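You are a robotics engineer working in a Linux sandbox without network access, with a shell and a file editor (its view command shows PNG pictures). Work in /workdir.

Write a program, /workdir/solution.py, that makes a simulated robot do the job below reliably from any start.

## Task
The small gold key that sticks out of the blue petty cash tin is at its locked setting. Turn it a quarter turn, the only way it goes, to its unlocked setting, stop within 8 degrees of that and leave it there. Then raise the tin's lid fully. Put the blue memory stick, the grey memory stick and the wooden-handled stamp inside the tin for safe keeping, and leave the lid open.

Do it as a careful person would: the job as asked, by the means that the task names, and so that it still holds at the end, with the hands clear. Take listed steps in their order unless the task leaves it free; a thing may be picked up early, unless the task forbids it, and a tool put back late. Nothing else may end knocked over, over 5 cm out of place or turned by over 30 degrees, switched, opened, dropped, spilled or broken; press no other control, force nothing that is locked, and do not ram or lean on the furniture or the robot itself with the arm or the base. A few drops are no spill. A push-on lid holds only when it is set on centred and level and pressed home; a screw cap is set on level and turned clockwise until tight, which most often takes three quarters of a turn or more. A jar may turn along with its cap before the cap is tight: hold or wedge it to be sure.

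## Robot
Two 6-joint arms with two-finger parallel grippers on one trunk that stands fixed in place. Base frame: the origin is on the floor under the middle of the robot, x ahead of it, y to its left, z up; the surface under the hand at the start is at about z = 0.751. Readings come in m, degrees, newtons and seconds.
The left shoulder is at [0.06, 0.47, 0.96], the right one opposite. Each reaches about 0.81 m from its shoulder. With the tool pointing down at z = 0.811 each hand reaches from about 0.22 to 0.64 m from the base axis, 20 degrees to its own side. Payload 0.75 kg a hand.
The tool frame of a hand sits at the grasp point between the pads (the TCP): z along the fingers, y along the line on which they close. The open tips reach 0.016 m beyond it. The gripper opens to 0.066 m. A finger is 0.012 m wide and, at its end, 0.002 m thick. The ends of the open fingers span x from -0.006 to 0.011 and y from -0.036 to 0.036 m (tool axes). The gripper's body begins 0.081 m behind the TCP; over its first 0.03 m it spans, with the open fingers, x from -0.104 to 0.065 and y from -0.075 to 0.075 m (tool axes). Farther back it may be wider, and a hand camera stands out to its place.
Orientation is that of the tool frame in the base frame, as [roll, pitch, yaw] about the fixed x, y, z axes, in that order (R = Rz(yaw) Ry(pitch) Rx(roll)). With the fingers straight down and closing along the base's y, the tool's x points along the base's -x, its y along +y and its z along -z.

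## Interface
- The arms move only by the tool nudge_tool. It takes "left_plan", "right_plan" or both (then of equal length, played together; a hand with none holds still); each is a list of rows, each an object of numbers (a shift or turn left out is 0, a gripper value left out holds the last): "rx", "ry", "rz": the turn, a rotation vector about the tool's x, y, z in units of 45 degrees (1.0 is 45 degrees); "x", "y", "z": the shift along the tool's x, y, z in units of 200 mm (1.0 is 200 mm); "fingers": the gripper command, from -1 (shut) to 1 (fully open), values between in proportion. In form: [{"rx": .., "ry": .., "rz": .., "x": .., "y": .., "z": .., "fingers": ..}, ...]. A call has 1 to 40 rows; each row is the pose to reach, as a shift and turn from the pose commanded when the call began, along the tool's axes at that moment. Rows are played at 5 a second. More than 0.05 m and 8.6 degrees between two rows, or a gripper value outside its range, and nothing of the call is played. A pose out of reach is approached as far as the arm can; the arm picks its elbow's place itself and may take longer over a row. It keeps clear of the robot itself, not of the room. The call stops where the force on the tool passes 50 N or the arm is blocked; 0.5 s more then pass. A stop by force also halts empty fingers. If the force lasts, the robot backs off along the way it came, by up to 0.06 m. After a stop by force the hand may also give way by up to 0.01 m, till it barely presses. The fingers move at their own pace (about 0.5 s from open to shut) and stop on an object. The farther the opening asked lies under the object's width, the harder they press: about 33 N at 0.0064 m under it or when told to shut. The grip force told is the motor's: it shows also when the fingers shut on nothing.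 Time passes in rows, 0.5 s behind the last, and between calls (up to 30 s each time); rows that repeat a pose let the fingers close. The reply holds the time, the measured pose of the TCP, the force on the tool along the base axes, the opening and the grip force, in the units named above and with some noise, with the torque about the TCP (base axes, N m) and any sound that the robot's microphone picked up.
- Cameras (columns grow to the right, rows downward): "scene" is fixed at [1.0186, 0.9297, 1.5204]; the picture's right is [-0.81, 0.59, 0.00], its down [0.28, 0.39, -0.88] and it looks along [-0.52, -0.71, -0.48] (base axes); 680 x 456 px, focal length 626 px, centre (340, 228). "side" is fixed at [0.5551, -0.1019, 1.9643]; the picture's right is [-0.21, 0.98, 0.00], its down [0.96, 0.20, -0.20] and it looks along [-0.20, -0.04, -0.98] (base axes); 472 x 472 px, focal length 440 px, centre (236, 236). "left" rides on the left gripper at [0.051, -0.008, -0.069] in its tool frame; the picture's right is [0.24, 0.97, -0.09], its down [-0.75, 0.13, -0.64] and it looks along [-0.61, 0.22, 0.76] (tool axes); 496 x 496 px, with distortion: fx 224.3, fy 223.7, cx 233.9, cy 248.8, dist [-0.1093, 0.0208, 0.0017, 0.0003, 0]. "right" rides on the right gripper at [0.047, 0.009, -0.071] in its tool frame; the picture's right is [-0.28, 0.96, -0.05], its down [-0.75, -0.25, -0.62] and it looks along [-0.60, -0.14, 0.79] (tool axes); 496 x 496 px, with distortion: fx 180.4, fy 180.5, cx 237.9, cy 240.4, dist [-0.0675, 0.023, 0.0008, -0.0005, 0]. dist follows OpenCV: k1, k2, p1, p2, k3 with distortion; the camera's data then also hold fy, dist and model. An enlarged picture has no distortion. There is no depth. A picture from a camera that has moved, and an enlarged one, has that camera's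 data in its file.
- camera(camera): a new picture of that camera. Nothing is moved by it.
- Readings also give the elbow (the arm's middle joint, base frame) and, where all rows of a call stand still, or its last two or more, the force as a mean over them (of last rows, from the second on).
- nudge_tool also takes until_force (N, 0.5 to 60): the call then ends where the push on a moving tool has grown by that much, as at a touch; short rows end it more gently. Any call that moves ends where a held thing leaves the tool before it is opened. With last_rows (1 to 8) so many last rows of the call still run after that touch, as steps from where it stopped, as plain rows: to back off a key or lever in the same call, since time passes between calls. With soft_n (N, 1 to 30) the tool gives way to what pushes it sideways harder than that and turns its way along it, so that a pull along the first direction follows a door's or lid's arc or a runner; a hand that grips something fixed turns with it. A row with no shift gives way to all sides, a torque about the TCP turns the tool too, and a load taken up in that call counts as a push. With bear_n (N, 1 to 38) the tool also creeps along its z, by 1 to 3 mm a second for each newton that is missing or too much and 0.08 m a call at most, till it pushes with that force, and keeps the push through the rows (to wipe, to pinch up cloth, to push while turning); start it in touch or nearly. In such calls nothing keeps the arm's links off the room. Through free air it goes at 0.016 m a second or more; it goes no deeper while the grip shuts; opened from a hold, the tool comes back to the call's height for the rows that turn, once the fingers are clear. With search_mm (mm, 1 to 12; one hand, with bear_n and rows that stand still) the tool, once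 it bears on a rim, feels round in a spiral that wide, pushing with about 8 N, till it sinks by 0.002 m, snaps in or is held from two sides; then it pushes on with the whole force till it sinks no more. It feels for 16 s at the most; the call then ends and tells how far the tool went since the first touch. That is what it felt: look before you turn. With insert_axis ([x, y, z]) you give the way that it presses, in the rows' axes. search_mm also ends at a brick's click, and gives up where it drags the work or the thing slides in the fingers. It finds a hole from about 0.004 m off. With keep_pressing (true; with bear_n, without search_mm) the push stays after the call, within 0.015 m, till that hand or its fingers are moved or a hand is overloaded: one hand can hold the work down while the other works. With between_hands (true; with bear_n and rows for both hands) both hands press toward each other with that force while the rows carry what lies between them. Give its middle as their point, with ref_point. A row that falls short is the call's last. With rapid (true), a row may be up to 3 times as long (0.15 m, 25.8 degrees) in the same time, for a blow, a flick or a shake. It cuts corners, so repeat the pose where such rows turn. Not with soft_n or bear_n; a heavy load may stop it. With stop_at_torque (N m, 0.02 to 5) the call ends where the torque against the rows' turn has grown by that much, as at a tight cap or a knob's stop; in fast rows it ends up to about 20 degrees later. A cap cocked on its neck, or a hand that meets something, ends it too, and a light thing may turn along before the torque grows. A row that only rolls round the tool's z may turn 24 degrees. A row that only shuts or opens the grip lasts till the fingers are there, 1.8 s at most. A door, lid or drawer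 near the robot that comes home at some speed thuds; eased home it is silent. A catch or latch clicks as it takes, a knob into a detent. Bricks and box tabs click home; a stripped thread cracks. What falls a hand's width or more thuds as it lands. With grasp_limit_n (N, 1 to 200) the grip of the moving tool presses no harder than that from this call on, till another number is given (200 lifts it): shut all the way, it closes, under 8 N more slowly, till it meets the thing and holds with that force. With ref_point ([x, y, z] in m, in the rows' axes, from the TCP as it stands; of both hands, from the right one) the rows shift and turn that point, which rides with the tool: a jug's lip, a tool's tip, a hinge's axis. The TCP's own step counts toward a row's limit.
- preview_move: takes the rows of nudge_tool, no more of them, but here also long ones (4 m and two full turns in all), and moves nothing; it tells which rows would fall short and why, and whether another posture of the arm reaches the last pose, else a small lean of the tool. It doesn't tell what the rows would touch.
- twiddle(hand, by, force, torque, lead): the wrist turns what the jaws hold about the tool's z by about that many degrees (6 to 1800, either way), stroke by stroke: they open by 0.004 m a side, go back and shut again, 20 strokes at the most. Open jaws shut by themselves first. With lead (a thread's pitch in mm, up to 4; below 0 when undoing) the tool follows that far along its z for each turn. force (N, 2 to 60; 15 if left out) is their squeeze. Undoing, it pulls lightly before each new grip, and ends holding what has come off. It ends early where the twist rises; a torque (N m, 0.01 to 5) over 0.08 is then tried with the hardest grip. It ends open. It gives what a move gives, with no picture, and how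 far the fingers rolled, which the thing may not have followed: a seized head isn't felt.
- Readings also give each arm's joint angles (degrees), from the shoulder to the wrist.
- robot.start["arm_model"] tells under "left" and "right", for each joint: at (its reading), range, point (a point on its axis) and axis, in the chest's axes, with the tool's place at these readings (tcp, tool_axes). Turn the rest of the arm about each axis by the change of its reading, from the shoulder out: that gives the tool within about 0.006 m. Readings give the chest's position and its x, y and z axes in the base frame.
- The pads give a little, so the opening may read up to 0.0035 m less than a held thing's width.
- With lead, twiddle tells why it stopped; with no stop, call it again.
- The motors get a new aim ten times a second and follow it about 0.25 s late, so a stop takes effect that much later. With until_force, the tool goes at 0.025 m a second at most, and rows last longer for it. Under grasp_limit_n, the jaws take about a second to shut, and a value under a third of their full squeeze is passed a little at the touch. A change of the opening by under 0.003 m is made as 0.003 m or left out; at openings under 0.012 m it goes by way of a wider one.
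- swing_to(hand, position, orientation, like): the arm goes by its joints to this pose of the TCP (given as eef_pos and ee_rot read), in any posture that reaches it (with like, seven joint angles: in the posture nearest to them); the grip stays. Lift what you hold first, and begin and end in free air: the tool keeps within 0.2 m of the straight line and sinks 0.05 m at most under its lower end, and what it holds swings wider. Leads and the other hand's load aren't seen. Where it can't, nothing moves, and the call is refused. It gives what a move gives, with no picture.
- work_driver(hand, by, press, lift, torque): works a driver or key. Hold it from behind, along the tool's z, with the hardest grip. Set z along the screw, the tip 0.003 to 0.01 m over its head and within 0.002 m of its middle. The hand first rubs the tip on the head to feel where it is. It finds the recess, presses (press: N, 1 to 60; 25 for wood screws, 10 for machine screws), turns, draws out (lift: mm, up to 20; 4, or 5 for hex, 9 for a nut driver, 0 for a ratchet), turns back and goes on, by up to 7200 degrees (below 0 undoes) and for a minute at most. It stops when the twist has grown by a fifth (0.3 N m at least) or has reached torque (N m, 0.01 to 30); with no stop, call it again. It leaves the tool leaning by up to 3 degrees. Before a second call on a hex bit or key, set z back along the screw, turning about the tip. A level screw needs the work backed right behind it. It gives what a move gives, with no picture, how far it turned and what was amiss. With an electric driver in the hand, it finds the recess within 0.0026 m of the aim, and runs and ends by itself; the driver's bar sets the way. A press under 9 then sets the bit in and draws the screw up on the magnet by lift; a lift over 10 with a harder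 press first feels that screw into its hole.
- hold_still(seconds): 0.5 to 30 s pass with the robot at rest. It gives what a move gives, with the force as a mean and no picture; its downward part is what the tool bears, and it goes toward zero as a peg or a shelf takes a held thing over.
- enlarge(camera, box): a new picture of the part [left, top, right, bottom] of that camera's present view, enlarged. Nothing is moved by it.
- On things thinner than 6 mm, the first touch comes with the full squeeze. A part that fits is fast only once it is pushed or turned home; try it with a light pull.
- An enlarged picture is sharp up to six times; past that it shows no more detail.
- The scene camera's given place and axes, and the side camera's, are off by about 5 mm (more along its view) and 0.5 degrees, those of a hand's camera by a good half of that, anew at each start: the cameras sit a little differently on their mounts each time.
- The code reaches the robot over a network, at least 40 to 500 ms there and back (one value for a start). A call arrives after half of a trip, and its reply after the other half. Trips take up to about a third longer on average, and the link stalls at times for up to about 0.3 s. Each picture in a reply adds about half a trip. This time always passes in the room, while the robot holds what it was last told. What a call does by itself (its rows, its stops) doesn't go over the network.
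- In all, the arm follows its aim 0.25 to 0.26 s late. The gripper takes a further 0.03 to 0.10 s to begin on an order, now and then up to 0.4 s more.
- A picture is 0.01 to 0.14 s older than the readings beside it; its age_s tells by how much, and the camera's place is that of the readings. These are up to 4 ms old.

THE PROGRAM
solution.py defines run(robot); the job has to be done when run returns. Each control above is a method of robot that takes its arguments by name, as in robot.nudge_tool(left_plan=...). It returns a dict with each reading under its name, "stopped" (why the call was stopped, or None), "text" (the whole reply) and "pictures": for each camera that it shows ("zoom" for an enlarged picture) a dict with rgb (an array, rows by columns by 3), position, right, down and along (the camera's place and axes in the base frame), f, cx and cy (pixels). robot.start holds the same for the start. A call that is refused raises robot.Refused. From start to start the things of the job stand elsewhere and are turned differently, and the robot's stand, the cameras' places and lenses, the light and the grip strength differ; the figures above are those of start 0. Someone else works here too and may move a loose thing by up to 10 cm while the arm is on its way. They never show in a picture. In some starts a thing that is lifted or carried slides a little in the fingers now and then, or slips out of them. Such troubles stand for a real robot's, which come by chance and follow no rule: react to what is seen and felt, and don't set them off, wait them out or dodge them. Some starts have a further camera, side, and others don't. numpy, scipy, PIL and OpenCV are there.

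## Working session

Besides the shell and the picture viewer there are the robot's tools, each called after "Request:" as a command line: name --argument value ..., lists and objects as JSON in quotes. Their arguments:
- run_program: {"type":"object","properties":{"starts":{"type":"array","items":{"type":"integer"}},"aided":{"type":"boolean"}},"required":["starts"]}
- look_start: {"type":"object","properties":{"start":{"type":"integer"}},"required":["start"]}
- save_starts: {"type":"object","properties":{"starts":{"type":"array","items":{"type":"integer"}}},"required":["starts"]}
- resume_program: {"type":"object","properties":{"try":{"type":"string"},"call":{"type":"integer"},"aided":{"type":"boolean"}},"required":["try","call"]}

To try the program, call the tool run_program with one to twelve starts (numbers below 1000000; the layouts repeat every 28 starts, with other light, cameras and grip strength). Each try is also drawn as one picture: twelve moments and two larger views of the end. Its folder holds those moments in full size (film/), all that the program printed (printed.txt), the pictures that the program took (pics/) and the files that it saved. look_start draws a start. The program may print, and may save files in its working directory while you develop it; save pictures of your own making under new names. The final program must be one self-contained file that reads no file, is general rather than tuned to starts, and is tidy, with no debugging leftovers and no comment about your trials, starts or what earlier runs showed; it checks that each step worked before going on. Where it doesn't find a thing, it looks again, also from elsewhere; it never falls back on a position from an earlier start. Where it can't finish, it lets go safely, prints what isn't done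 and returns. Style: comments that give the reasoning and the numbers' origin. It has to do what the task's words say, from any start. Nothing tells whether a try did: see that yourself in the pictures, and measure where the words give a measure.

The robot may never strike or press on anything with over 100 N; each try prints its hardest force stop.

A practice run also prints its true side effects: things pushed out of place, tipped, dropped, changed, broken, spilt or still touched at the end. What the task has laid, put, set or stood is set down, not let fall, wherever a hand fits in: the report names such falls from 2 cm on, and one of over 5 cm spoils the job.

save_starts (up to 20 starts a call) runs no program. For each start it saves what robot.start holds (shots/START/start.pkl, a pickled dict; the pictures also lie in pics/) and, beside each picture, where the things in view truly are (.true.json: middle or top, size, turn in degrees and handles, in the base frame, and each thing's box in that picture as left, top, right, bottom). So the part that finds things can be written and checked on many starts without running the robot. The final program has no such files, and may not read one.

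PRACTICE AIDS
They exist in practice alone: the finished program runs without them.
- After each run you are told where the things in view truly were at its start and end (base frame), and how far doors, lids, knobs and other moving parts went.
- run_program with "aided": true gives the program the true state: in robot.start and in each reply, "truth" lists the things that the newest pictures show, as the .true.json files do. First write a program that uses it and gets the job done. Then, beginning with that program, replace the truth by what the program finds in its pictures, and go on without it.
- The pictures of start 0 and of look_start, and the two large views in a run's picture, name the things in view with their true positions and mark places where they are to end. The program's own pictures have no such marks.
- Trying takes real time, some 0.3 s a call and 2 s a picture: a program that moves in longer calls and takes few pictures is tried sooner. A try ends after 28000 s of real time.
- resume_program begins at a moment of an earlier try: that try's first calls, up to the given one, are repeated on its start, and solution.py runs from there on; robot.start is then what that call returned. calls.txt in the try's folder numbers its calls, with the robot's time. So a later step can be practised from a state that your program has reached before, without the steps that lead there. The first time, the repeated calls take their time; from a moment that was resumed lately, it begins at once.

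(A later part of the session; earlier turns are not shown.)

```bash
cd /workdir && wc -l src/*.py dev/hooks.py && cat src/10_base.py src/20_view.py src/30_arm.py
```

```text
  112 src/10_base.py
  131 src/20_view.py
  207 src/30_arm.py
  234 src/40_tin.py
  218 src/50_things.py
  672 src/60_job.py
   89 dev/hooks.py
 1663 total
"""Unlock the petty cash tin, raise its lid and put two memory sticks and a stamp into it.

Lengths are in metres and angles in degrees. The sizes of the things and of the fingers are
measured ones; where anything stands is found anew from the pictures.
"""
import copy
import itertools
import warnings
from functools import partial

import cv2
import numpy as np
from scipy import ndimage
from scipy.optimize import minimize
from scipy.spatial.distance import cdist
from scipy.spatial.transform import Rotation

X, Y, UP = np.eye(3)


class Failure(Exception):
    """A step could not be done."""


class Hopeless(Failure):
    """Every way of doing a step has been tried."""


class Stopped(Failure):
    """A move ended early: the arm met something, or lost what it held."""


# ---------------------------------------------------------------- geometry

def unit(v):
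    v = np.asarray(v, float)
    return v / np.linalg.norm(v)


def turn(vector):
    """The rotation matrix of a rotation vector."""
    return cv2.Rodrigues(np.radians(np.asarray(vector, float)))[0]


def rot(axis, angle):
    return turn(unit(axis) * angle)


def rotvec(R):
    return np.degrees(cv2.Rodrigues(np.ascontiguousarray(R))[0].ravel())


def frame(z, x):
    """Axes with the given z, and x as near to the given one as it can be."""
    z = unit(z)
    x = unit(np.asarray(x, float) - z * np.dot(x, z))
    return np.column_stack([x, np.cross(z, x), z])


def heading(v):
    return np.degrees(np.arctan2(v[1], v[0]))


def wrap(angle, period=360.0):
    return (angle + period / 2) % period - period / 2


def box_corners(low, high):
    return np.array([[x, y, z] for x in (low[0], high[0]) for y in (low[1], high[1])
                     for z in (low[2], high[2])], float)


def box_distance(points, low, high):
    """How far points lie outside a box; below zero inside it."""
    beyond = np.maximum(low - points, points - high)
    return np.linalg.norm(np.maximum(beyond, 0), axis=-1) + np.minimum(beyond.max(-1), 0)


class Pose:
    """A place and axes; calling it takes points from its own axes to the outer ones."""

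    def __init__(self, p, R):
        self.p, self.R = np.array(p, float), np.array(R, float)

    def __call__(self, points):
        return np.asarray(points, float) @ self.R.T + self.p

    def __mul__(self, other):
        return Pose(self(other.p), self.R @ other.R)

    def inverse(self):
        return Pose(-self.R.T @ self.p, self.R.T)

    def local(self, points):
        return (np.asarray(points, float) - self.p) @ self.R

    def shifted(self, by):
        return Pose(self.p + by, self.R)

    def toward(self, other, part):
        return Pose(self.p + (other.p - self.p) * part,
                    turn(rotvec(other.R @ self.R.T) * part) @ self.R)

    def gap(self, other):
        """Distance and angle to another pose."""
        return np.linalg.norm(other.p - self.p), np.linalg.norm(rotvec(other.R @ self.R.T))


def level_pose(p, yaw):
    return Pose(p, rot(UP, yaw))


# ---------------------------------------------------------------- pictures

class View:
    """An undistorted picture with the pose of its camera (axes: right, down, along)."""

    def __init__(self, picture, kind, arm=None):
        self.kind, self.arm = kind, arm
        self.rgb = np.array(picture["rgb"], np.float32)
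        self.height, self.width = self.rgb.shape[:2]
        self.f, self.centre = picture["f"], np.array([picture["cx"], picture["cy"]]) - 0.5
        u, _, vt = np.linalg.svd(np.column_stack([picture[k] for k in ("right", "down", "along")]))
        self.pose = self.mount = Pose(picture["position"], u @ vt)
        if kind == "hand":
            self.read_q, self.opening, self.tool = arm.read_q, arm.width, arm.reading
            self.mount = arm.reading.inverse() * self.pose
        self.hidden = np.zeros((self.height, self.width), bool)
        # Desk, paper and walls are grey or white, so the commonest hue among the bright,
        # pale pixels is the camera's colour cast.
        few = self.rgb[::4, ::4].reshape(-1, 3) + 1
        pale = few[(few.max(1) < 1.5 * few.min(1)) & (few.mean(1) > 70) & (few.max(1) < 252)]
        if len(pale) > 200:
            self.rgb /= np.median(pale / pale.mean(1, keepdims=True), axis=0)
        self.grey = self.rgb.mean(2)
        r, g, b = np.moveaxis(cv2.GaussianBlur(self.rgb, (0, 0), 0.8), 2, 0)
        # Ratios don't change with the light; the 20 keeps the grain of dark parts out.
        self.blue = (b - np.maximum(r, g)) / (b + 20)
        self.warm = (r - b) / (r + 20)

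    def project(self, points):
        local = self.pose.local(points)
        return local[..., :2] / np.maximum(local[..., 2:], 0.005) * self.f + self.centre

    def ray(self, pixels):
        flat = (np.asarray(pixels, float) - self.centre) / self.f
        return np.concatenate([flat, np.ones(flat.shape[:-1] + (1,))], -1) @ self.pose.R.T

    def on_level(self, pixels, z):
        """Where the rays of these pixels meet the level plane at height z."""
        ray = self.ray(pixels)
        return self.pose.p + ray * (z - self.pose.p[2]) / np.minimum(ray[..., 2:], -1e-3)

    def scale(self, point):
        """Pixels per metre at a point."""
        return self.f / max(self.pose.local(point)[2], 0.005)

    def shows(self, pixels, margin=1):
        x, y = pixels[..., 0], pixels[..., 1]
        inside = (x >= margin) & (y >= margin) & (x < self.width - margin) & (y < self.height - margin)
        return inside & ~self.hidden[np.clip(y, 0, self.height - 1).astype(int),
                                     np.clip(x, 0, self.width - 1).astype(int)]

    def paint(self, *solids):
        """Convex solids, each given by its corners, painted over each other with 1, 2, 3 and so on."""
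        canvas = np.zeros((self.height, self.width), np.uint8)
        for number, corners in enumerate(solids, 1):
            hull = cv2.convexHull(np.clip(self.project(corners), -1e4, 1e4).astype(np.float32))
            cv2.fillConvexPoly(canvas, np.round(hull * 8).astype(np.int32), number, shift=3)
        return canvas

    def cover(self, *solids):
        return self.paint(*solids) > 0

    def closeup(self, point, radius):
        """What the camera would show if it were turned toward a point, at one pixel a millimetre."""
        near, way = copy.copy(self), point - self.pose.p
        near.pose, near.f = Pose(self.pose.p, frame(way, self.pose.R[:, 0])), 1000 * np.linalg.norm(way)
        near.height = near.width = int(2000 * radius)
        near.centre = np.full(2, near.width / 2)
        pixels = self.project(self.pose.p + near.ray(np.indices((near.width, near.height)).T))
        near.grey, near.blue, near.warm = (sample(image, pixels) for image in (self.grey, self.blue, self.warm))
        near.hidden = ~self.shows(pixels)
        return near


def sample(image, pixels):
    return ndimage.map_coordinates(image, [pixels[..., 1], pixels[..., 0]], order=1, mode="nearest")


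def shading(image, mask):
    """The smooth part of an image, from the pixels of a mask."""
    total, weight = (cv2.GaussianBlur(np.float32(part), (0, 0), 12) for part in (image * mask, mask))
    return total / (weight + 1e-6)


def grow(mask, by):
    """A mask widened (or, below zero, narrowed) by so many pixels."""
    size = 2 * int(round(abs(by))) + 1
    disc = cv2.getStructuringElement(cv2.MORPH_ELLIPSE, (size, size))
    return (cv2.dilate if by > 0 else cv2.erode)(mask.astype(np.uint8), disc) > 0


def blobs(mask, least):
    """The connected parts of a mask that have at least so many pixels, largest first."""
    count, labels, stats, _ = cv2.connectedComponentsWithStats(mask.astype(np.uint8))
    order = sorted(range(1, count), key=lambda i: -stats[i, cv2.CC_STAT_AREA])
    return [labels == i for i in order if stats[i, cv2.CC_STAT_AREA] >= least]


def pixels_of(mask):
    return np.argwhere(mask)[:, ::-1].astype(float)


def outline(view, pose, corners, spacing):
    """Points of a convex solid (in its own axes) along its outline, and the outward normals."""
    pixels = view.project(pose(corners))
    order = cv2.convexHull(pixels.astype(np.float32), returnPoints=False).ravel()
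    order = np.append(order, order[0])
    sides = np.diff(pixels[order], axis=0)
    lengths = np.linalg.norm(sides, axis=1) + 1e-9
    run = np.append(0, np.cumsum(lengths))
    at = np.linspace(0, run[-1], int(np.clip(run[-1] / spacing, 24, 500)), endpoint=False)
    i = np.searchsorted(run, at, side="right") - 1
    part = ((at - run[i]) / lengths[i])[:, None]
    normals = sides[i] @ [[0, -1], [1, 0]] / lengths[i, None]
    normals *= np.sign(np.sum(normals * (pixels[order[i]] - pixels.mean(0)), axis=1))[:, None]
    return corners[order[i]] * (1 - part) + corners[order[i + 1]] * part, normals


def best_on_lines(score, steps, least):
    """Where the score peaks along each search line, nearer peaks first, and on which lines it does."""
    best = np.argmax(score * np.exp(-(steps / steps[-1]) ** 2), axis=1)
    peak = np.take_along_axis(score, best[:, None], 1)
    weight = np.maximum(score - 0.6 * peak, 0) * (np.abs(steps - steps[best, None]) < 2.1)
    return weight @ steps / (weight.sum(1) + 1e-9), peak[:, 0] > least


def jacobian(function, x, steps):
    base = function(x)
    return np.stack([(function(x + d) - base) / d.sum() for d in np.diag(steps)], -1)


# ---------------------------------------------------------------- the arm

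OPEN = 0.066   # the gripper's full opening
TIP = 0.016    # how far the fingertips reach beyond the TCP
PAD_X = 0.003  # the middle of the pads lies this far along the tool's x


def finger_corners(width, side, length):
    """The end of a finger, a wedge, in tool axes; side is -1 or 1."""
    return np.array([[PAD_X + s * (0.005 + 0.255 * d),
                      side * (width / 2 + 0.0535 * d + outer * (0.0017 + 0.242 * d)), TIP - d]
                     for d in (0, length) for s in (-1, 1) for outer in (0, 1)])


def hand_points(width):
    """Points, at most 12 mm apart, all over the hand with its fingers so far open (tool axes)."""
    rail = max(0.062, width / 2 + 0.042)
    points = [[PAD_X + s * (0.005 + 0.255 * d), side * (width / 2 + 0.002 + 0.3 * d + 3 * d * d), TIP - d]
              for d in np.linspace(0, 0.06, 7) for s in (-1, -0.3, 0.3, 1) for side in (-1, 1)]
    for low, high in (([-0.02, -rail, -0.092], [0.022, rail, -0.066]),
                      ([0.03, -0.02, -0.09], [0.068, 0.02, -0.066]),       # the hand camera
                      ([-0.104, -0.022, -0.135], [-0.05, 0.022, -0.088]),  # the block opposite it
                      ([-0.03, -0.03, -0.22], [0.03, 0.03, -0.1])):        # motor and wrist
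        grid = np.array(list(itertools.product(*[np.linspace(a, b, int((b - a) / 0.012) + 2)
                                                 for a, b in zip(low, high)])))
        points += list(grid[box_distance(grid, np.array(low), np.array(high)) > -1e-6])
    return np.array(points)


class Linkage:
    """The kinematics of one arm: waist, shoulder, elbow and a wrist whose three axes meet."""

    # The joints' axes with all of them at zero, where forearm and hand point straight up.
    AXES = np.array([-UP, Y, Y, -UP, Y, -UP])

    def __init__(self, start, side):
        model = start["arm_model"][side]
        self.low, self.high = np.delete(model["range"], 2, 0).T  # the third reading never moves
        shoulder, elbow, wrist = np.array(model["point"])[[1, 3, 5]]
        self.lengths = np.linalg.norm([elbow - shoulder, wrist - elbow, model["tcp"] - wrist], axis=1)
        self.shoulder = shoulder + start["chest position"]
        # The upper arm is cranked, so the arm is straight where the elbow reads this angle.
        bend = np.degrees(np.arccos(unit(elbow - shoulder) @ unit(wrist - elbow)))
        self.crank = model["at"][3] - bend

    def chain(self, q):
        """The tool's pose, and a point and the direction of each joint's axis."""
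        upper, fore, hand = self.lengths
        links = [0 * UP, rot(Y, self.crank) @ UP * upper, UP * fore, 0 * UP, 0 * UP, UP * hand]
        R, points, axes = np.eye(3), [self.shoulder], []
        for axis, angle, link in zip(self.AXES, q, links):
            axes.append(R @ axis)
            R = R @ turn(axis * angle)
            points.append(points[-1] + R @ link)
        return Pose(points[-1], R), np.array(points[:-1]), np.array(axes)

    def pose(self, q):
        return self.chain(q)[0]

    def solve(self, poses):
        """The joint angles along a path, elbow up; out of reach, those of the arm stretched that way."""
        upper, fore, hand = self.lengths
        R = np.array([pose.R for pose in poses])
        wrist = np.array([pose.p for pose in poses]) - hand * R[:, :, 2] - self.shoulder
        far = np.linalg.norm(wrist, axis=1)
        waist = np.arctan2(wrist[:, 1], wrist[:, 0])
        bend = np.arccos(np.clip((far ** 2 - upper ** 2 - fore ** 2) / (2 * upper * fore), -1, 1))
        lean = np.arccos(wrist[:, 2] / far) - np.arctan2(fore * np.sin(bend), upper + fore * np.cos(bend))
        M = Rotation.from_euler("ZY", np.c_[waist, lean + bend]).inv().as_matrix() @ R
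        q = np.c_[-waist, lean, bend, -np.arctan2(M[:, 1, 2], M[:, 0, 2]),
                  np.arccos(np.clip(M[:, 2, 2], -1, 1)), -np.arctan2(M[:, 2, 1], -M[:, 2, 0])]
        return np.degrees(np.unwrap(q, axis=0)) + [0, -self.crank, self.crank, 0, 0, 0]

    def room(self, path):
        """The fewest degrees left on a path to a joint's limit, or to a straight elbow or wrist."""
        return min((path - self.low).min(), (self.high - path).min(),
                   (path[:, 2].min() - self.crank - 9) / 3, (path[:, 4].min() - 12) / 2)

    def raised(self, pose, by):
        """A pose shifted, and drawn toward the shoulder if that would take it out of reach."""
        upper, fore, hand = self.lengths
        wrist = pose([0, 0, -hand]) - self.shoulder
        most = max(np.linalg.norm(wrist), 0.96 * (upper + fore))
        wrist += by
        excess = np.linalg.norm(wrist[:2]) - np.sqrt(max(most ** 2 - wrist[2] ** 2, 0.04))
        return pose.shifted(by - unit(wrist * [1, 1, 0]) * max(excess, 0))

    def weight(self, q):
        """The torque of the arm's own weight on each joint, in N m."""
        pose, points, axes = self.chain(q)
        loads = [(8.3, points[2], 2), (5.9, points[4], 3), (8.8, pose([0, 0, -0.1]), 6)]
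        return sum(newtons * np.sum(np.cross(at - points, UP) * axes, axis=1) * (np.arange(6) < joints)
                   for newtons, at, joints in loads)


class Arm(Linkage):
    """Moves one arm to true poses, allowing for sag, friction and misread joint angles."""

    # Measured on each joint: it gives by SAG degrees per N m of weight, and friction holds it
    # short of its aim by DRAG degrees plus LOADED_DRAG per N m.
    SAG = np.array([0, 0.155, 0.10, 0.46, 0.6, 0])
    DRAG = np.array([0.17, 0.64, 0.45, 0.2, 0.3, 0.2])
    LOADED_DRAG = np.array([0, 0.055, 0, 0.04, 0, 0])

    def __init__(self, robot, side):
        super().__init__(robot.start, side)
        self.robot, self.side = robot, side
        self.misread = np.zeros(6)  # true joint angles less those read; learnt from the pictures
        self.read(robot.start)
        self.at_start = self.reading
        self.aim = None  # the pose last commanded, from which the rows of a call count

    def read(self, reply):
        def value(name):
            return reply[f"{self.side}_{name}"]
        self.reading = Pose(value("eef_pos"),
                            Rotation.from_euler("xyz", value("ee_rot"), degrees=True).as_matrix())
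        self.read_q = self.solve([self.reading])[0]
        self.width = value("grip_width")
        self.twist = self.reading.R[:, 2] @ value("torque")  # friction alone shows as up to 0.1 N m
        return reply

    @property
    def q(self):
        return self.read_q + self.misread

    @property
    def now(self):
        return self.pose(self.q)

    def room(self, path):
        """The limits hold both for the true angles and for those read."""
        return min(super().room(path), super().room(path - self.misread))

    def command_for(self, q, way):
        """The pose to command so that the joints, turning the given ways, get to q."""
        weight = self.weight(q)
        return self.pose(q - self.misread + self.SAG * weight
                         + (self.DRAG + self.LOADED_DRAG * np.abs(weight)) * way)

    def take_aim(self):
        """Command the present pose outright, for when the last aim isn't known."""
        self.aim = self.command_for(self.q, 0)
        with warnings.catch_warnings():
            warnings.simplefilter("ignore")  # a level tool is in gimbal lock, which does no harm
            angles = Rotation.from_matrix(self.aim.R).as_euler("xyz", degrees=True)
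        try:
            self.read(self.robot.swing_to(hand=self.side, position=self.aim.p.tolist(),
                                          orientation=angles.tolist()))
        except self.robot.Refused:
            self.aim = self.reading

    def send(self, rows, aim, rapid=False):
        stopped = self.read(self.robot.nudge_tool(**{self.side + "_plan": rows}, rapid=rapid))["stopped"]
        self.aim = None if stopped else aim
        if stopped:
            raise Stopped(stopped)

    def play(self, path, width=None, rapid=False):
        """Go through these joint angles, one a row."""
        if self.aim is None:
            self.take_aim()
        aims, last = [self.aim], self.q
        for q in path:
            before, aim = aims[-1], self.command_for(q, np.clip((q - last) / 0.08, -1, 1))
            shift, angle = before.gap(aim)
            # A row may go 0.05 m and 8.6 degrees, a rapid one three times as far.
            parts = int(max(shift / 0.045, angle / 8.5) / (3 if rapid else 1)) + 1
            aims += [before.toward(aim, (k + 1) / parts) for k in range(parts)]
            last = q
        for first in range(1, len(aims), 40):
            rows = []
            for aim in aims[first:first + 40]:
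                step = self.aim.inverse() * aim
                numbers = np.r_[step.p / 0.2, rotvec(step.R) / 45].tolist()
                rows.append(dict(zip(("x", "y", "z", "rx", "ry", "rz"), numbers)))
                if width is not None:
                    rows[-1]["fingers"] = 2 * width / OPEN - 1
            self.send(rows, aim, rapid)
        if self.now.gap(self.pose(last))[0] > 0.025:  # friction alone leaves it half as far off
            raise Stopped("something is in the arm's way")

    def move(self, *goals, speed=0.12, width=None):
        """Go in straight lines through the goals, at so many m/s (and 250 degrees to the metre)."""
        poses = [self.now]
        for goal in goals:
            start = poses[-1]
            shift, angle = start.gap(goal)
            rows = int(max(shift, angle / 250) / speed * 5) + 1
            poses += [start.toward(goal, (k + 1) / rows) for k in range(rows)]
        path = self.solve(poses)
        if self.room(path) < min(-2.5, self.room(path[:1])):
            raise Failure("a pose is out of the arm's reach")
        self.play(path[1:], width)

    def settle(self, goal, within=0.0012):
        """Work the hand up to a pose against the joints' friction."""
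        for _ in range(3):
            shift, angle = self.now.gap(goal)
            if shift < within and angle < 1.5:
                break
            self.move(goal)

    def grip(self, width):
        self.send([{"fingers": 2 * width / OPEN - 1}], self.aim)
```

```bash
cd /workdir && cat src/60_job.py
```

```text
# ---------------------------------------------------------------- the job

FACING = frame(-Y, -UP)  # in the tin's axes: fingers toward its front, hand camera below them
FLOOR = 0.004            # the height of the tin's floor; the coins on it are 2 mm thick
LID_OPEN = 105           # where the lid meets its stop
LID_RESTS = [0, *range(75, LID_OPEN + 1, 3)]  # in between it falls shut
OVERVIEW = [-0.03, 0.22, 0.24], 70  # a place and pitch from which the hand camera sees all
KEY_RESTS = range(0, 101, 5)  # the lock's 90 degrees and the key's play in it
JIGGLES = [(0, 0)] + [(8, -7), (12, -10), (12, 0), (6, -10), (17, 0)] * 2  # pitch and yaw
KEY_SLACK = 27           # a key that hasn't moved the lock springs back to less than this
TOUCH = 44               # what a plan costs in which the hand just touches something


def priced(choices, scales):
    """Options for Job.choose: each number of a choice costs 1 where it equals its scale."""
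    return [(np.sum(np.divide(choice, scales) ** 2), choice) for choice in choices]


def tips_at(point, R):
    """The tool pose with these axes that puts the middle of the fingertips at a point."""
    return Pose(point - R @ [PAD_X, 0, TIP], R)


class Job:
    def __init__(self, robot):
        self.robot = robot
        self.lenses = robot.start["pictures"]
        self.fixed = [name for name in ("scene", "side") if name in self.lenses]
        self.arms = [Arm(robot, side) for side in ("left", "right")]
        self.arm = self.looked_from = self.view = None
        self.belief = Belief()
        self.reams = None
        self.key_at_stop = self.unlocked = self.opened = False
        self.desk_error = 0.0  # how much higher than believed the desk was felt to be
        self.stamp = Stamp("stamp")
        self.things = [Stick("blue memory stick", True), Stick("grey memory stick", False), self.stamp]
        self.held = None       # the thing in the hand, its pose in the tool's axes, and the grasp

    # ------------------------------------------------------------ looking at the tin

    def picture(self, kind="hand", point=None, radius=None):
        """A sharp, undistorted view from a camera: all of it, or of what is around a point."""
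        name = self.arm.side if kind == "hand" else kind
        lens = self.lenses[name]
        size = np.array(lens["rgb"].shape[1::-1])
        box = np.r_[0, 0, size]
        if point is not None:
            eye = Pose(lens["position"], np.column_stack([lens[k] for k in ("right", "down", "along")]))
            if kind == "hand":
                eye = self.arm.now * self.arm.at_start.inverse() * eye
            x, y, depth = eye.local(point)
            if depth > 0.01:
                half = size * np.clip(lens["f"] * radius / depth / size[1], 1 / 12, 0.5)
                middle = np.array([x, y]) * lens["f"] / depth + [lens["cx"], lens["cy"]]
                middle = np.clip(middle, half, size - half)
                box = np.r_[middle - half, middle + half]
        reply = self.robot.enlarge(camera=name, box=[int(round(edge)) for edge in box])
        view = self.belief.set_camera(View(reply["pictures"]["zoom"], kind, self.arm))
        if kind == "hand":
            hide_fingers(view)
        self.view = view
        return view

    def believe(self, belief):
        self.belief = belief
        if self.arm:
            self.arm.misread = belief.x[belief.JOINTS].copy()

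    def track(self, view):
        """Update the belief from a view of the tin. Tells whether the tin was as expected."""
        belief = self.belief
        if view.kind == "hand":
            # Play in the joints changes their misreading a little as they move.
            moved = np.abs(view.read_q - self.looked_from).max()
            belief.loosen(belief.JOINTS, min(0.1 + 0.01 * moved, 0.35))
            self.looked_from = view.read_q
        marks = [LOCK, [0, HALF_DEPTH, RIM]]
        J = jacobian(lambda x: belief.set_camera(view, x).pose.local(belief.placed(marks, [BODY, LID], x)),
                     belief.x, belief.SPREAD * 0.01)
        spread = np.sqrt(np.einsum("mik,kl,mil->m", J, belief.cov, J).max())
        spread *= view.f / np.linalg.norm(belief.placed(LOCK) - view.pose.p)
        fitted, share = belief.match(view, tin_edges, min(2.2 * spread + 6, 50))
        if share > 0.45:
            self.believe(fitted)
        self.belief.set_camera(view)
        return share > 0.45

    def search_tin(self, view, height=None):
        """Find the shut tin anywhere in a view, key toward the camera. Tells whether it is there."""
        best, most = None, 0.45
        for guess in tin_guesses(view, height):
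            if level_pose(guess[:3], guess[3]).local(view.pose.p)[1] < 0:
                guess[3] -= 180
            belief = self.belief.copy()
            belief.forget_tin(guess)
            belief, share = belief.match(view, tin_edges, 0.03 * view.scale(guess[:3]))
            if share > most:
                best, most = belief, share
            if share > 0.7:
                break
        if best:
            self.believe(best)
        self.belief.set_camera(view)
        return best is not None

    def find_tin(self):
        """Seek the tin with the fixed cameras, and failing that with each hand's, high over the desk."""
        for name in self.fixed:
            if self.search_tin(View(self.lenses[name], name)) or self.search_tin(self.picture(name)):
                view = self.picture(name, self.belief.placed([0, 0, 0.04]), 0.17)
                if self.track(view) or self.search_tin(view):
                    return view
        for arm, yaw in itertools.product(self.arms, (0, 45)):
            self.take(arm)
            waist = rot(UP, -np.sign(arm.shoulder[1]) * yaw)
            arm.move(Pose(arm.shoulder + waist @ [0.33, 0, 0.21], waist @ frame(-UP + 0.25 * X, -X)), speed=0.2)
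            view = self.picture()
            if self.search_tin(view):
                return view
        raise Failure("the tin wasn't found")

    def check_tin(self):
        """Look at the shut tin from the hand; if it has been moved, find it again."""
        view = self.picture()
        self.seat_camera(view)
        if not (self.track(view) or self.search_tin(view, self.belief.tin.p[2])):
            raise Failure("the tin is lost from sight")
        return view

    def measure(self, which, angles):
        """Look at which of these angles the lid or the key is, and where the tin has slid to."""
        view = self.picture()
        self.belief.x[which] = best_angle(view, self.belief, which, angles)
        self.belief.loosen(which, 3)
        self.belief.loosen(Belief.TIN, [0.003, 0.003, 0, 1.5])
        if not self.track(view):
            raise Failure("the tin isn't as it should be")
        return self.belief.x[which]

    def take(self, arm):
        """Work with this arm from now on, and find by its fingers how its camera sits."""
        if arm is self.arm:
            return
        if self.arm:
            self.arm.move(self.arm.at_start, speed=0.2)
        self.arm, self.looked_from = arm, arm.read_q
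        self.belief.forget_arm()
        self.believe(self.belief)
        view = self.picture()
        self.seat_camera(view)
        if self.belief.tin.p.any():
            self.track(view)

    def seat_camera(self, view):
        if self.belief.spread(Belief.CAMERA["hand"])[0] > 0.002 and view.opening > OPEN - 0.002:
            fitted, share = self.belief.match(view, finger_edges, 0.12 * view.f)
            if share > 0.7:
                self.believe(fitted)
            hide_fingers(self.belief.set_camera(view))

    def approach_tin(self):
        """Find the shut tin, take the arm that can best turn its key, and look from the key's side."""
        self.belief.x[Belief.LID_ANGLE] = 0
        wrong_side = lock_missing(self.find_tin(), self.belief)
        for _ in range(2):
            self.belief.x[Belief.YAW] += 180 * wrong_side
            self.take(min(self.arms, key=lambda arm: self.plan_key(arm)[1]))
            self.look_from(*OVERVIEW)
            wrong_side = lock_missing(self.check_tin(), self.belief)
            if not wrong_side:
                return
        raise Failure("the key wasn't found")

    def survey(self):
        """Look at the tin, its lid, the reams and the loose things from above."""
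        if self.reams is None:
            self.approach_tin()
        else:
            self.look_from(*OVERVIEW)
            try:
                self.measure(Belief.LID_ANGLE, LID_RESTS)
            except Failure:
                self.approach_tin()
        self.reams = find_reams(self.view, self.belief)
        for thing in self.things:
            if not thing.handled:
                self.spot(thing, self.view, self.belief.placed([0, 0.15, 0]), 0.33)

    # ------------------------------------------------------------ moving

    @property
    def desk(self):
        return self.belief.tin.p[2] - REAMS[2] + self.desk_error

    def ground_boxes(self, but=None):
        """The desk, the reams and the loose things, each as (pose, lower corner, upper corner)."""
        boxes = [(level_pose(UP * self.desk, 0), [-2, -2, -1], [2, 2, 0])]
        if self.reams:
            boxes.append((self.reams, -REAMS - 0.003, (REAMS + 0.003) * [1, 1, 0]))
        return boxes + [box for thing in self.things if thing is not but for box in thing.boxes()]

    def tin_boxes(self):
        """The tin's four sloping walls, the key with the lock's cam behind it, and the lid."""
        tin, size = self.belief.tin, np.array([HALF_LENGTH, HALF_DEPTH, RIM]) + 0.002
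        boxes = [(tin * level_pose(0 * UP, yaw), low, size) for yaw in (0, 180)
                 for low in ([HALF_LENGTH - 0.011, -HALF_DEPTH, 0], [-HALF_LENGTH, HALF_DEPTH - 0.011, 0])]
        lid = tin * Pose(HINGE, turn(X * self.belief.x[Belief.LID_ANGLE]))
        return boxes + [(tin, [-0.012, 0.084, 0.028], [0.012, 0.114, 0.038]),
                        (tin, [-0.01, 0.055, 0.024], [0.022, 0.084, 0.042]),
                        (lid, [-HALF_LENGTH, 0, -0.003], [HALF_LENGTH, 0.18, 0.035])]

    def choose(self, path, options, boxes, width, arm=None, load=()):
        """The option (cost, arguments) whose path is cheap, in easy reach and clear of the boxes.

        Gives its arguments and its whole cost. A joint at its limit adds 25, and a touch TOUCH.
        """
        arm, hand = arm or self.arm, hand_points(width)
        points = np.vstack([hand, *load])
        # All should keep 1 cm off, but for the fingertips; the forearm is 6 cm thick.
        margins = np.r_[np.minimum(0.2 * (TIP - hand[:, 2]), 0.01), [0.01] * len(load), [0.04] * 16]
        best, least = None, np.inf
        for cost, arguments in sorted(options, key=lambda option: option[0]):
            if cost >= least:
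                break
            poses = path(*arguments)
            angles = arm.solve(poses)
            cost += max(0, 5 - arm.room(angles)) ** 2
            crowding = 0
            for pose, q in zip(poses, angles):
                if cost + crowding >= least:
                    break
                body = np.vstack([pose(points), np.linspace(*arm.chain(q)[1][2:4], 16)])
                lack = max((margins - box_distance(place.local(body), low, high)).max() for place, low, high in boxes)
                crowding = max(crowding, TOUCH * (max(lack, 0) / 0.01) ** 2)
            if cost + crowding < least:
                best, least = arguments, cost + crowding
        return best, least

    def look_from(self, place, pitch):
        """Go to a reachable pose near a place (in the tin's axes), facing the tin and pitched down."""
        tin = self.belief.tin
        home = unit((self.arm.shoulder - tin(place)) * [1, 1, 0])

        def path(more, yaw, nearer):
            return [Pose(tin(place) + home * nearer, tin.R @ rot(UP, yaw) @ rot(X, pitch + more) @ FACING)]
        ways = itertools.product(range(-30, 31, 10), range(-40, 61, 10), (0, 0.03, 0.06, 0.1, 0.15))
        way, _ = self.choose(path, priced(ways, [15, 20, 0.04]), self.tin_boxes(), OPEN)
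        self.travel(*path(*way), OPEN)

    def lifted(self, pose):
        """A pose raised, if need be, till the fingers and their load pass 3 cm over the tin's rim."""
        points = [[PAD_X, side * OPEN / 2, TIP] for side in (-1, 1)]
        if self.held:
            points = np.vstack([points, self.held[1](self.held[0].corners)])
        return self.arm.raised(pose, UP * max(self.belief.tin.p[2] + RIM + 0.03 - pose(points)[:, 2].min(), 0))

    def travel(self, goal, width=None):
        """Go up, over with all joints turning evenly, and down to a pose."""
        ends = [self.arm.solve([self.lifted(pose)])[0] for pose in (self.arm.now, goal)]
        steps = int(np.abs(ends[1] - ends[0]).max() / 7) + 2
        self.arm.move(*[self.lifted(self.arm.pose(q)) for q in np.linspace(*ends, steps)], goal,
                      speed=0.16, width=width)

    # ------------------------------------------------------------ the key

    def key_pose(self, first, lean, angle, back=0.0):
        """The fingertips over nearly all of the key's bow, turned about the lock, or drawn back."""
        R = rot(UP, lean) @ rot(Y, max(angle, first)) @ FACING
        return tips_at(self.belief.placed(LOCK + Y * (0.009 + back)), self.belief.tin.R @ R)

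    def plan_key(self, arm):
        """The wrist's first angle and the hand's lean, both nought if the arm reaches, and the cost."""
        def path(first, lean):
            return [self.key_pose(first, lean, angle, 0.004) for angle in range(0, 121, 30)]
        return self.choose(path, priced(itertools.product(range(0, 25, 4), range(-16, 17)), [8, 1.5]),
                           self.ground_boxes(), 0.02, arm)

    def face_key(self):
        """Bring the half-open fingers up to the key. Gives the plan for turning it, and its angle."""
        self.look_from([0, 0.165, 0.1], 25)
        self.check_tin()
        plan, _ = self.plan_key(self.arm)
        pose = self.key_pose(*plan, min(self.belief.x[Belief.KEY_ANGLE], 97))
        self.arm.move(self.arm.raised(pose, self.belief.tin.R @ [0, 0.025, 0.01]), width=0.04)
        return plan, self.measure(Belief.KEY_ANGLE, KEY_RESTS)

    def take_key(self, plan, angle):
        pose = self.key_pose(*plan, angle)
        self.arm.move(pose, speed=0.1)
        self.arm.settle(pose)
        self.arm.grip(0)

    def leave_key(self, plan, back):
        """Let go of the key, maybe draw back, and look. Gives the plan for going on, and its angle."""
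        swung = abs(plan[1]) > 2  # a leaning hand swings the tin round to it
        self.arm.grip(0.04)
        if back or swung:
            self.arm.move(self.arm.raised(self.arm.now, self.belief.tin.R @ Y * 0.025), speed=0.06)
        if swung:
            self.belief.loosen(Belief.TIN, [0.015, 0.015, 0, 6])
            return self.face_key()
        return plan, self.measure(Belief.KEY_ANGLE, KEY_RESTS)

    def free_lock(self, plan, pitch, yaw):
< truncated lines 305-358 >
... @ FACING)
        pose = tips_at(self.belief.placed(HINGE + rot(X, angle) @ [0, 0.171, 0.0005]), self.belief.tin.R @ R)
        return pose.shifted(-pose.R[:, 2] * back)

    def plan_lid(self):
        """The hand's pose as a function of the lid's angle."""
        def path(*lean):
            return [self.lip_pose(lean, 0, 0.035)] + [self.lip_pose(lean, angle) for angle in range(0, 106, 15)]
        leans = itertools.product(range(-30, 21, 10), range(-16, 33, 8), range(-30, 51, 10))
        return partial(self.lip_pose, self.choose(path, priced(leans, [15, 12, 20]), self.ground_boxes(), 0)[0])

    def raise_lid(self):
        """Hook the lip and follow its arc: the tin slides at 2 N, so the fingers mustn't drag.

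        From about 90 degrees the lid sinks to its stop by itself; pushed past that it tips the tin.
        """
        arm, hand = self.arm, self.plan_lid()
        for _ in range(4):
            angle = self.belief.x[Belief.LID_ANGLE]
            if angle > LID_OPEN - 3:
                return
            if angle > 70:
                self.travel(hand(angle, 0.05), 0)
                arm.move(hand(angle), hand(LID_OPEN - 1), hand(LID_OPEN - 1, 0.04), speed=0.04)
            else:
                arm.move(hand(-1.8, 0.035), width=0)
                self.check_tin()
                arm.move(hand(-1.8), speed=0.04)
                arm.settle(hand(-1.8))
                # A lid that sticks would lift the tin with it. Spread between the lip and the
                # lock 15 mm below it, the fingers prise it off by 5 degrees.
                arm.move(hand(0), hand(2))
                arm.move(hand(3), hand(4), hand(5.5), width=0.03)
                arm.move(hand(10), width=0)
                if self.measure(Belief.LID_ANGLE, [8]) < 3:
                    arm.move(hand(-1.8), speed=0.03)
                    raise Failure("the lid doesn't rise")
                arm.move(*[hand(to) for to in range(13, 95, 3)], hand(94, 0.04))
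            arm.move(hand(94, 0.15), width=OPEN)
            self.measure(Belief.LID_ANGLE, LID_RESTS)
        raise Failure("the lid doesn't stay open")

    # ------------------------------------------------------------ the loose things

    def in_tin(self, places):
        return np.all(np.abs(self.belief.tin.local(places)[..., :2]) < [HALF_LENGTH - 0.01, HALF_DEPTH - 0.01], -1)

    def spot(self, thing, view, centre, radius):
        """Seek a thing in a view, within a radius of a point. Tells whether it is there."""
        tin, reams = self.belief.tin, self.reams
        blocked = view.cover(reams(box_corners(-REAMS, REAMS * [1, 1, 0])),
                             *[self.belief.placed(corners, part) for part, corners in BLUE_PARTS])

        def on_desk(places):
            return sample(blocked.view(np.uint8), view.project(places)[None])[0] == 0

        def on_reams(places):
            return np.all(np.abs(reams.local(places)[..., :2]) < REAMS[:2], -1) & ~self.in_tin(places)

        levels = [(self.desk, on_desk)]
        if thing.handled:
            levels += [(tin.p[2] + FLOOR, self.in_tin)] + [(tin.p[2], on_reams)] * thing.tumbled
        sightings = [sighting for level, possible in levels
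                     for sighting in thing.sightings(view, np.r_[centre[:2], level], radius, possible)]
        if thing.pose:  # less is needed to believe that it still is where it was
            sightings = [(score + 0.12 * (pose.gap(thing.pose)[0] < 0.015), pose) for score, pose in sightings]
        score, pose = max(sightings, key=lambda sighting: sighting[0], default=(0, None))
        if score > 0.52:
            thing.pose = pose
        return score > 0.52

    def glance(self, thing, radius):
        """Look from where the hand is at where a thing should be."""
        view = self.picture("hand", thing.middle(), radius)
        if thing is not self.stamp and not self.stamp.handled:  # it is tall enough to be in the way
            self.spot(self.stamp, view, thing.middle(), 0.2)
        return self.spot(thing, view, thing.middle(), radius + 0.03)

    def search(self, thing):
        """Look for a thing all about the tin, first from the place nearest to where it was."""
        tin = self.belief.tin
        places = [[-0.03, 0.22, 0.24], [0.15, 0.24, 0.16], [-0.18, 0.3, 0.16], [-0.22, 0.12, 0.16],
                  [0, 0.07, 0.16], [0, 0.36, 0.16], [0.22, 0.12, 0.2]]
        if thing.pose:
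            places.sort(key=lambda place: np.linalg.norm((tin(place - 0.05 * Y) - thing.pose.p)[:2]))
        for place in places:
            self.look_from(place, 80)
            view = self.picture()
            self.track(view)
            if self.spot(thing, view, tin(place - 0.05 * Y), 0.25):
                return
        for name, side in itertools.product(self.fixed, (-1, 1)):
            centre = tin([0.15 * side, 0.15, -REAMS[2]])
            if self.spot(thing, self.picture(name, centre, 0.22), centre, 0.25):
                return
        raise Hopeless("it wasn't found")

    def grasp_pose(self, thing, point, way, width, pitch, lean):
        """The pads on a point, but no deeper than what the thing rests on lets the fingertips go."""
        R = rot(UP, way - 90) @ rot(X, lean) @ rot(Y, -pitch) @ frame(-UP, -X)
        pose = Pose(point - R @ [PAD_X, 0, -0.002], R)
        tips = pose(np.vstack([finger_corners(width, side, 0) for side in (-1, 1)]))
        return pose.shifted(R[:, 2] / R[2, 2] * max(thing.level - tips[:, 2].min(), 0))

    def plan_grasp(self, thing):
        """The poses of a grasp, from the grasp itself upward, the fingers' opening, and the cost.

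        The hand has to lean out by about 25 degrees to reach into the tin, so it grasps like that.
        """
        tin = self.belief.tin
        beyond = tin.local(thing.pose.p) * [1, 1, 0]
        beyond -= np.clip(beyond, [-HALF_LENGTH, -HALF_DEPTH, 0], [HALF_LENGTH, HALF_DEPTH, 0])
        away, now = tin.R @ beyond / max(np.linalg.norm(beyond), 0.001), heading(self.arm.now.R[:, 1])

        def path(drift, *grasp):
            pose = self.grasp_pose(thing, *grasp)
            poses = [pose] + [self.arm.raised(pose, (UP + drift * away) * height) for height in (0.035, 0.07, 0.1)]
            return poses + [self.lifted(poses[-1])]

        best = None, np.inf, OPEN
        for width in sorted({grip[3] for grip in thing.grips()}):
            opening = min(width + thing.SPARE, OPEN)
            options = [(cost + ((pitch - 25) / 15) ** 2 + (lean / 8) ** 2 + 3 * drift + (wrap(way - now) / 120) ** 2,
                        (drift, point, way, opening, pitch, lean))
                       for cost, point, way, size, leans in thing.grips() if size == width
                       for pitch in range(-20, 46, 5) for lean in leans for drift in (0, 0.3)]
            if best[1] > min(cost for cost, _ in options):
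                grasp, cost = self.choose(path, options, self.ground_boxes(thing) + self.tin_boxes(), opening)
                if cost < best[1]:
                    best = path(*grasp), cost, opening
        return best

    def touch_down(self, pose):
        """Lower the hand in small steps to about a pose, till it stops following. Tells whether it did.

        Friction alone holds it back by up to 3 mm. The arm is so soft that 3 mm more is a few newtons.
        """
        slack = 0.003
        for above in np.arange(0.005, -0.016, -0.003):
            self.arm.move(pose.shifted(UP * above), speed=0.04)
            lag = self.arm.now.p[2] - pose.p[2] - above
            if lag > max(slack, 0) + 0.003:
                return True
            slack = min(slack, lag)
        return False

    def pick_up(self, thing):
        """Close in on a thing, looking again at each stage, since it may be moved meanwhile."""
        arm = self.arm
        for _ in range(4):
            poses, cost, opening = self.plan_grasp(thing)
            if cost > 1.5 * TOUCH:
                raise Failure("the hand can't get at it")
            if np.all(np.less(arm.now.gap(poses[3]), [0.045, 30])):
                break
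            self.travel(poses[3], OPEN)
            if not self.glance(thing, 0.13):
                self.search(thing)
        arm.move(*poses[3:0:-1], width=opening)
        before = thing.pose
        if not self.glance(thing, 0.07) or np.linalg.norm(thing.hold(before) - thing.hold(thing.pose)) > 0.015:
            arm.move(*poses[2:4])
            raise Failure("it has moved")
        correction = thing.shift(before)
        grasp, over = correction * poses[0], correction * poses[0].toward(poses[1], 0.45)
        arm.move(over, speed=0.06)
        arm.settle(over, 0.002)
        if grasp([PAD_X, 0, TIP])[2] > thing.level + 0.012:
            arm.move(grasp, speed=0.04)
        elif self.touch_down(grasp):
            felt = arm.now.p[2] - grasp.p[2]
            if abs(thing.level - self.desk) < 0.01:
                self.desk_error = np.clip(self.desk_error + felt, -0.005, 0.005)
            thing.pose = thing.pose.shifted(UP * felt)
            arm.move(arm.now.shifted(UP * 0.0007))  # fingertips that scrape along would jam
        arm.grip(0)
        if arm.width < 0.004:
            arm.grip(opening)
            arm.move(*poses[1:4])
            raise Failure("the fingers missed it")
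        self.held = thing, arm.now.inverse() * thing.pose, arm.now
        thing.handled = True
        arm.move(*poses[1:], speed=0.1)

    def plan_place(self):
        """The pose in which the held thing rests on the tin's floor, clear of the walls and the others.

        The stamp has to be set down upright, so the end of the tin that is nearest is kept for it.
        """
        thing, in_hand, grasp = self.held
        tin, load = self.belief.tin, in_hand(thing.corners)
        near = np.sign(tin.local(self.arm.shoulder)[0])
        others = [other.pose(other.corners) for other in self.things if other.stowed]
        if thing is not self.stamp:
            others += [tin(ring(radius, 0) + [0.07 * near, 0, 0]) for radius in (0.015, 0.032)]
        others, wanted = np.vstack(others + [tin.p + 1])[:, :2], 0.02 if thing is self.stamp else 0.012
        home = heading(self.arm.shoulder - tin.p) - heading(grasp.R @ [1, 0, -1])
        options = []
        for yaw, tilt in itertools.product((0, 20, -20, 40, -40, 65, -65, 90, -90, 135, -135, 180), thing.TILTS):
            R = rot(UP, home + yaw) @ grasp.R @ rot(Y, tilt)
            foot = np.r_[(R @ thing.middle(in_hand))[:2], (load @ R[2]).min()]
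            for u, n in itertools.product(np.arange(-0.075, 0.08, 0.015), np.arange(-0.03, 0.04, 0.015)):
                pose = Pose(tin([u, n, FLOOR]) - foot, R)
                lack = max(wanted - cdist(pose(load)[:, :2], others).min(), 0)
                cost = (yaw / 40) ** 2 + (tilt / 12) ** 2 + (n / 0.03) ** 2 + (lack / 0.002) ** 2
                options.append((cost + 8 * (0.075 - near * u), [pose]))
        boxes = self.tin_boxes() + (self.stamp.boxes() if self.stamp.stowed else [])
        (pose,), cost = self.choose(lambda pose: [pose, self.lifted(pose)], options, boxes,
                                    min(self.arm.width + 0.014, OPEN), load=load)
        return pose, cost

    def set_down(self, pose):
        """Lower the held thing to a pose until it rests, and let go of it."""
        arm, (thing, in_hand, _) = self.arm, self.held
        arm.move(arm.raised(pose, UP * 0.02), speed=0.08)
        self.touch_down(pose.shifted(UP * 0.002))
        thing.pose, self.held = arm.now * in_hand, None
        arm.grip(min(arm.width + 0.014, OPEN))
        arm.move(arm.raised(pose, UP * 0.03), arm.raised(pose, UP * 0.085), speed=0.08)

    def put_in(self):
        tin = self.belief.tin
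        pose, cost = self.plan_place()
        if cost > 2 * TOUCH:
            raise Failure("there is no place for it in the tin")
        self.travel(self.lifted(pose))
        if self.arm.width < 0.004:
            raise Stopped("it has slipped out")
        self.belief.loosen(Belief.TIN, [0.002, 0.002, 0, 1])
        self.track(self.picture())
        self.set_down(self.belief.tin * tin.inverse() * pose)

    def let_go(self):
        """Free the hand: what it still holds goes back to where it was taken from."""
        arm = self.arm
        if self.held and arm.width > 0.004:
            self.travel(arm.raised(self.held[2], UP * 0.03))
            self.set_down(self.held[2])
        elif self.held:
            thing, self.held = self.held[0], None
            thing.pose, thing.tumbled = arm.now, True
        if arm.width < 0.025:
            arm.grip(0.03)

    def put_away(self, thing):
        seen = thing.pose is not None
        for _ in range(5):
            try:
                self.let_go()
                if not seen:
                    self.search(thing)
                if self.in_tin(thing.middle()):
                    thing.stowed = True
                    return
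                self.pick_up(thing)
                self.put_in()
                self.arm.grip(OPEN)
                seen = self.glance(thing, 0.07)
            except Hopeless:
                raise
            except Failure:
                seen = False
        raise Failure("it couldn't be put in")

    # ------------------------------------------------------------ the whole

    def back_off(self):
        """Let go and draw the hand clear of what it was working on."""
        if self.arm:
            self.let_go()
            now = self.arm.now
            self.arm.move(self.arm.raised(now, -0.04 * now.R[:, 2]), speed=0.06)

    def open_tin(self):
        """Turn the key and raise the lid, or see that both still are as they should be."""
        for tries_left in (3, 2, 1, 0):
            self.unlocked = self.opened = False
            try:
                self.survey()
                self.turn_key()
                self.unlocked = True
                self.raise_lid()
                self.opened = True
                return
            except Failure as failure:
                self.back_off()
                if isinstance(failure, Hopeless) or not tries_left:
                    raise

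    def work(self):
        self.open_tin()
        self.survey()
        for thing in self.things:
            try:
                self.put_away(thing)
            except Failure as failure:
                print(f"Leaving the {thing.name}: {failure}.")
                self.back_off()
        self.open_tin()
        self.look_from(*OVERVIEW)

    def undone(self):
        steps = {"turning the key": self.unlocked, "raising the lid": self.opened}
        steps.update({f"putting the {thing.name} into the tin": thing.stowed for thing in self.things})
        return [step for step, done in steps.items() if not done]


def run(robot):
    job = Job(robot)
    try:
        job.work()
    except (Failure, robot.Refused) as failure:
        print(f"Giving up: {failure}.")
    for step in job.undone():
        print(f"Not done: {step}.")
```

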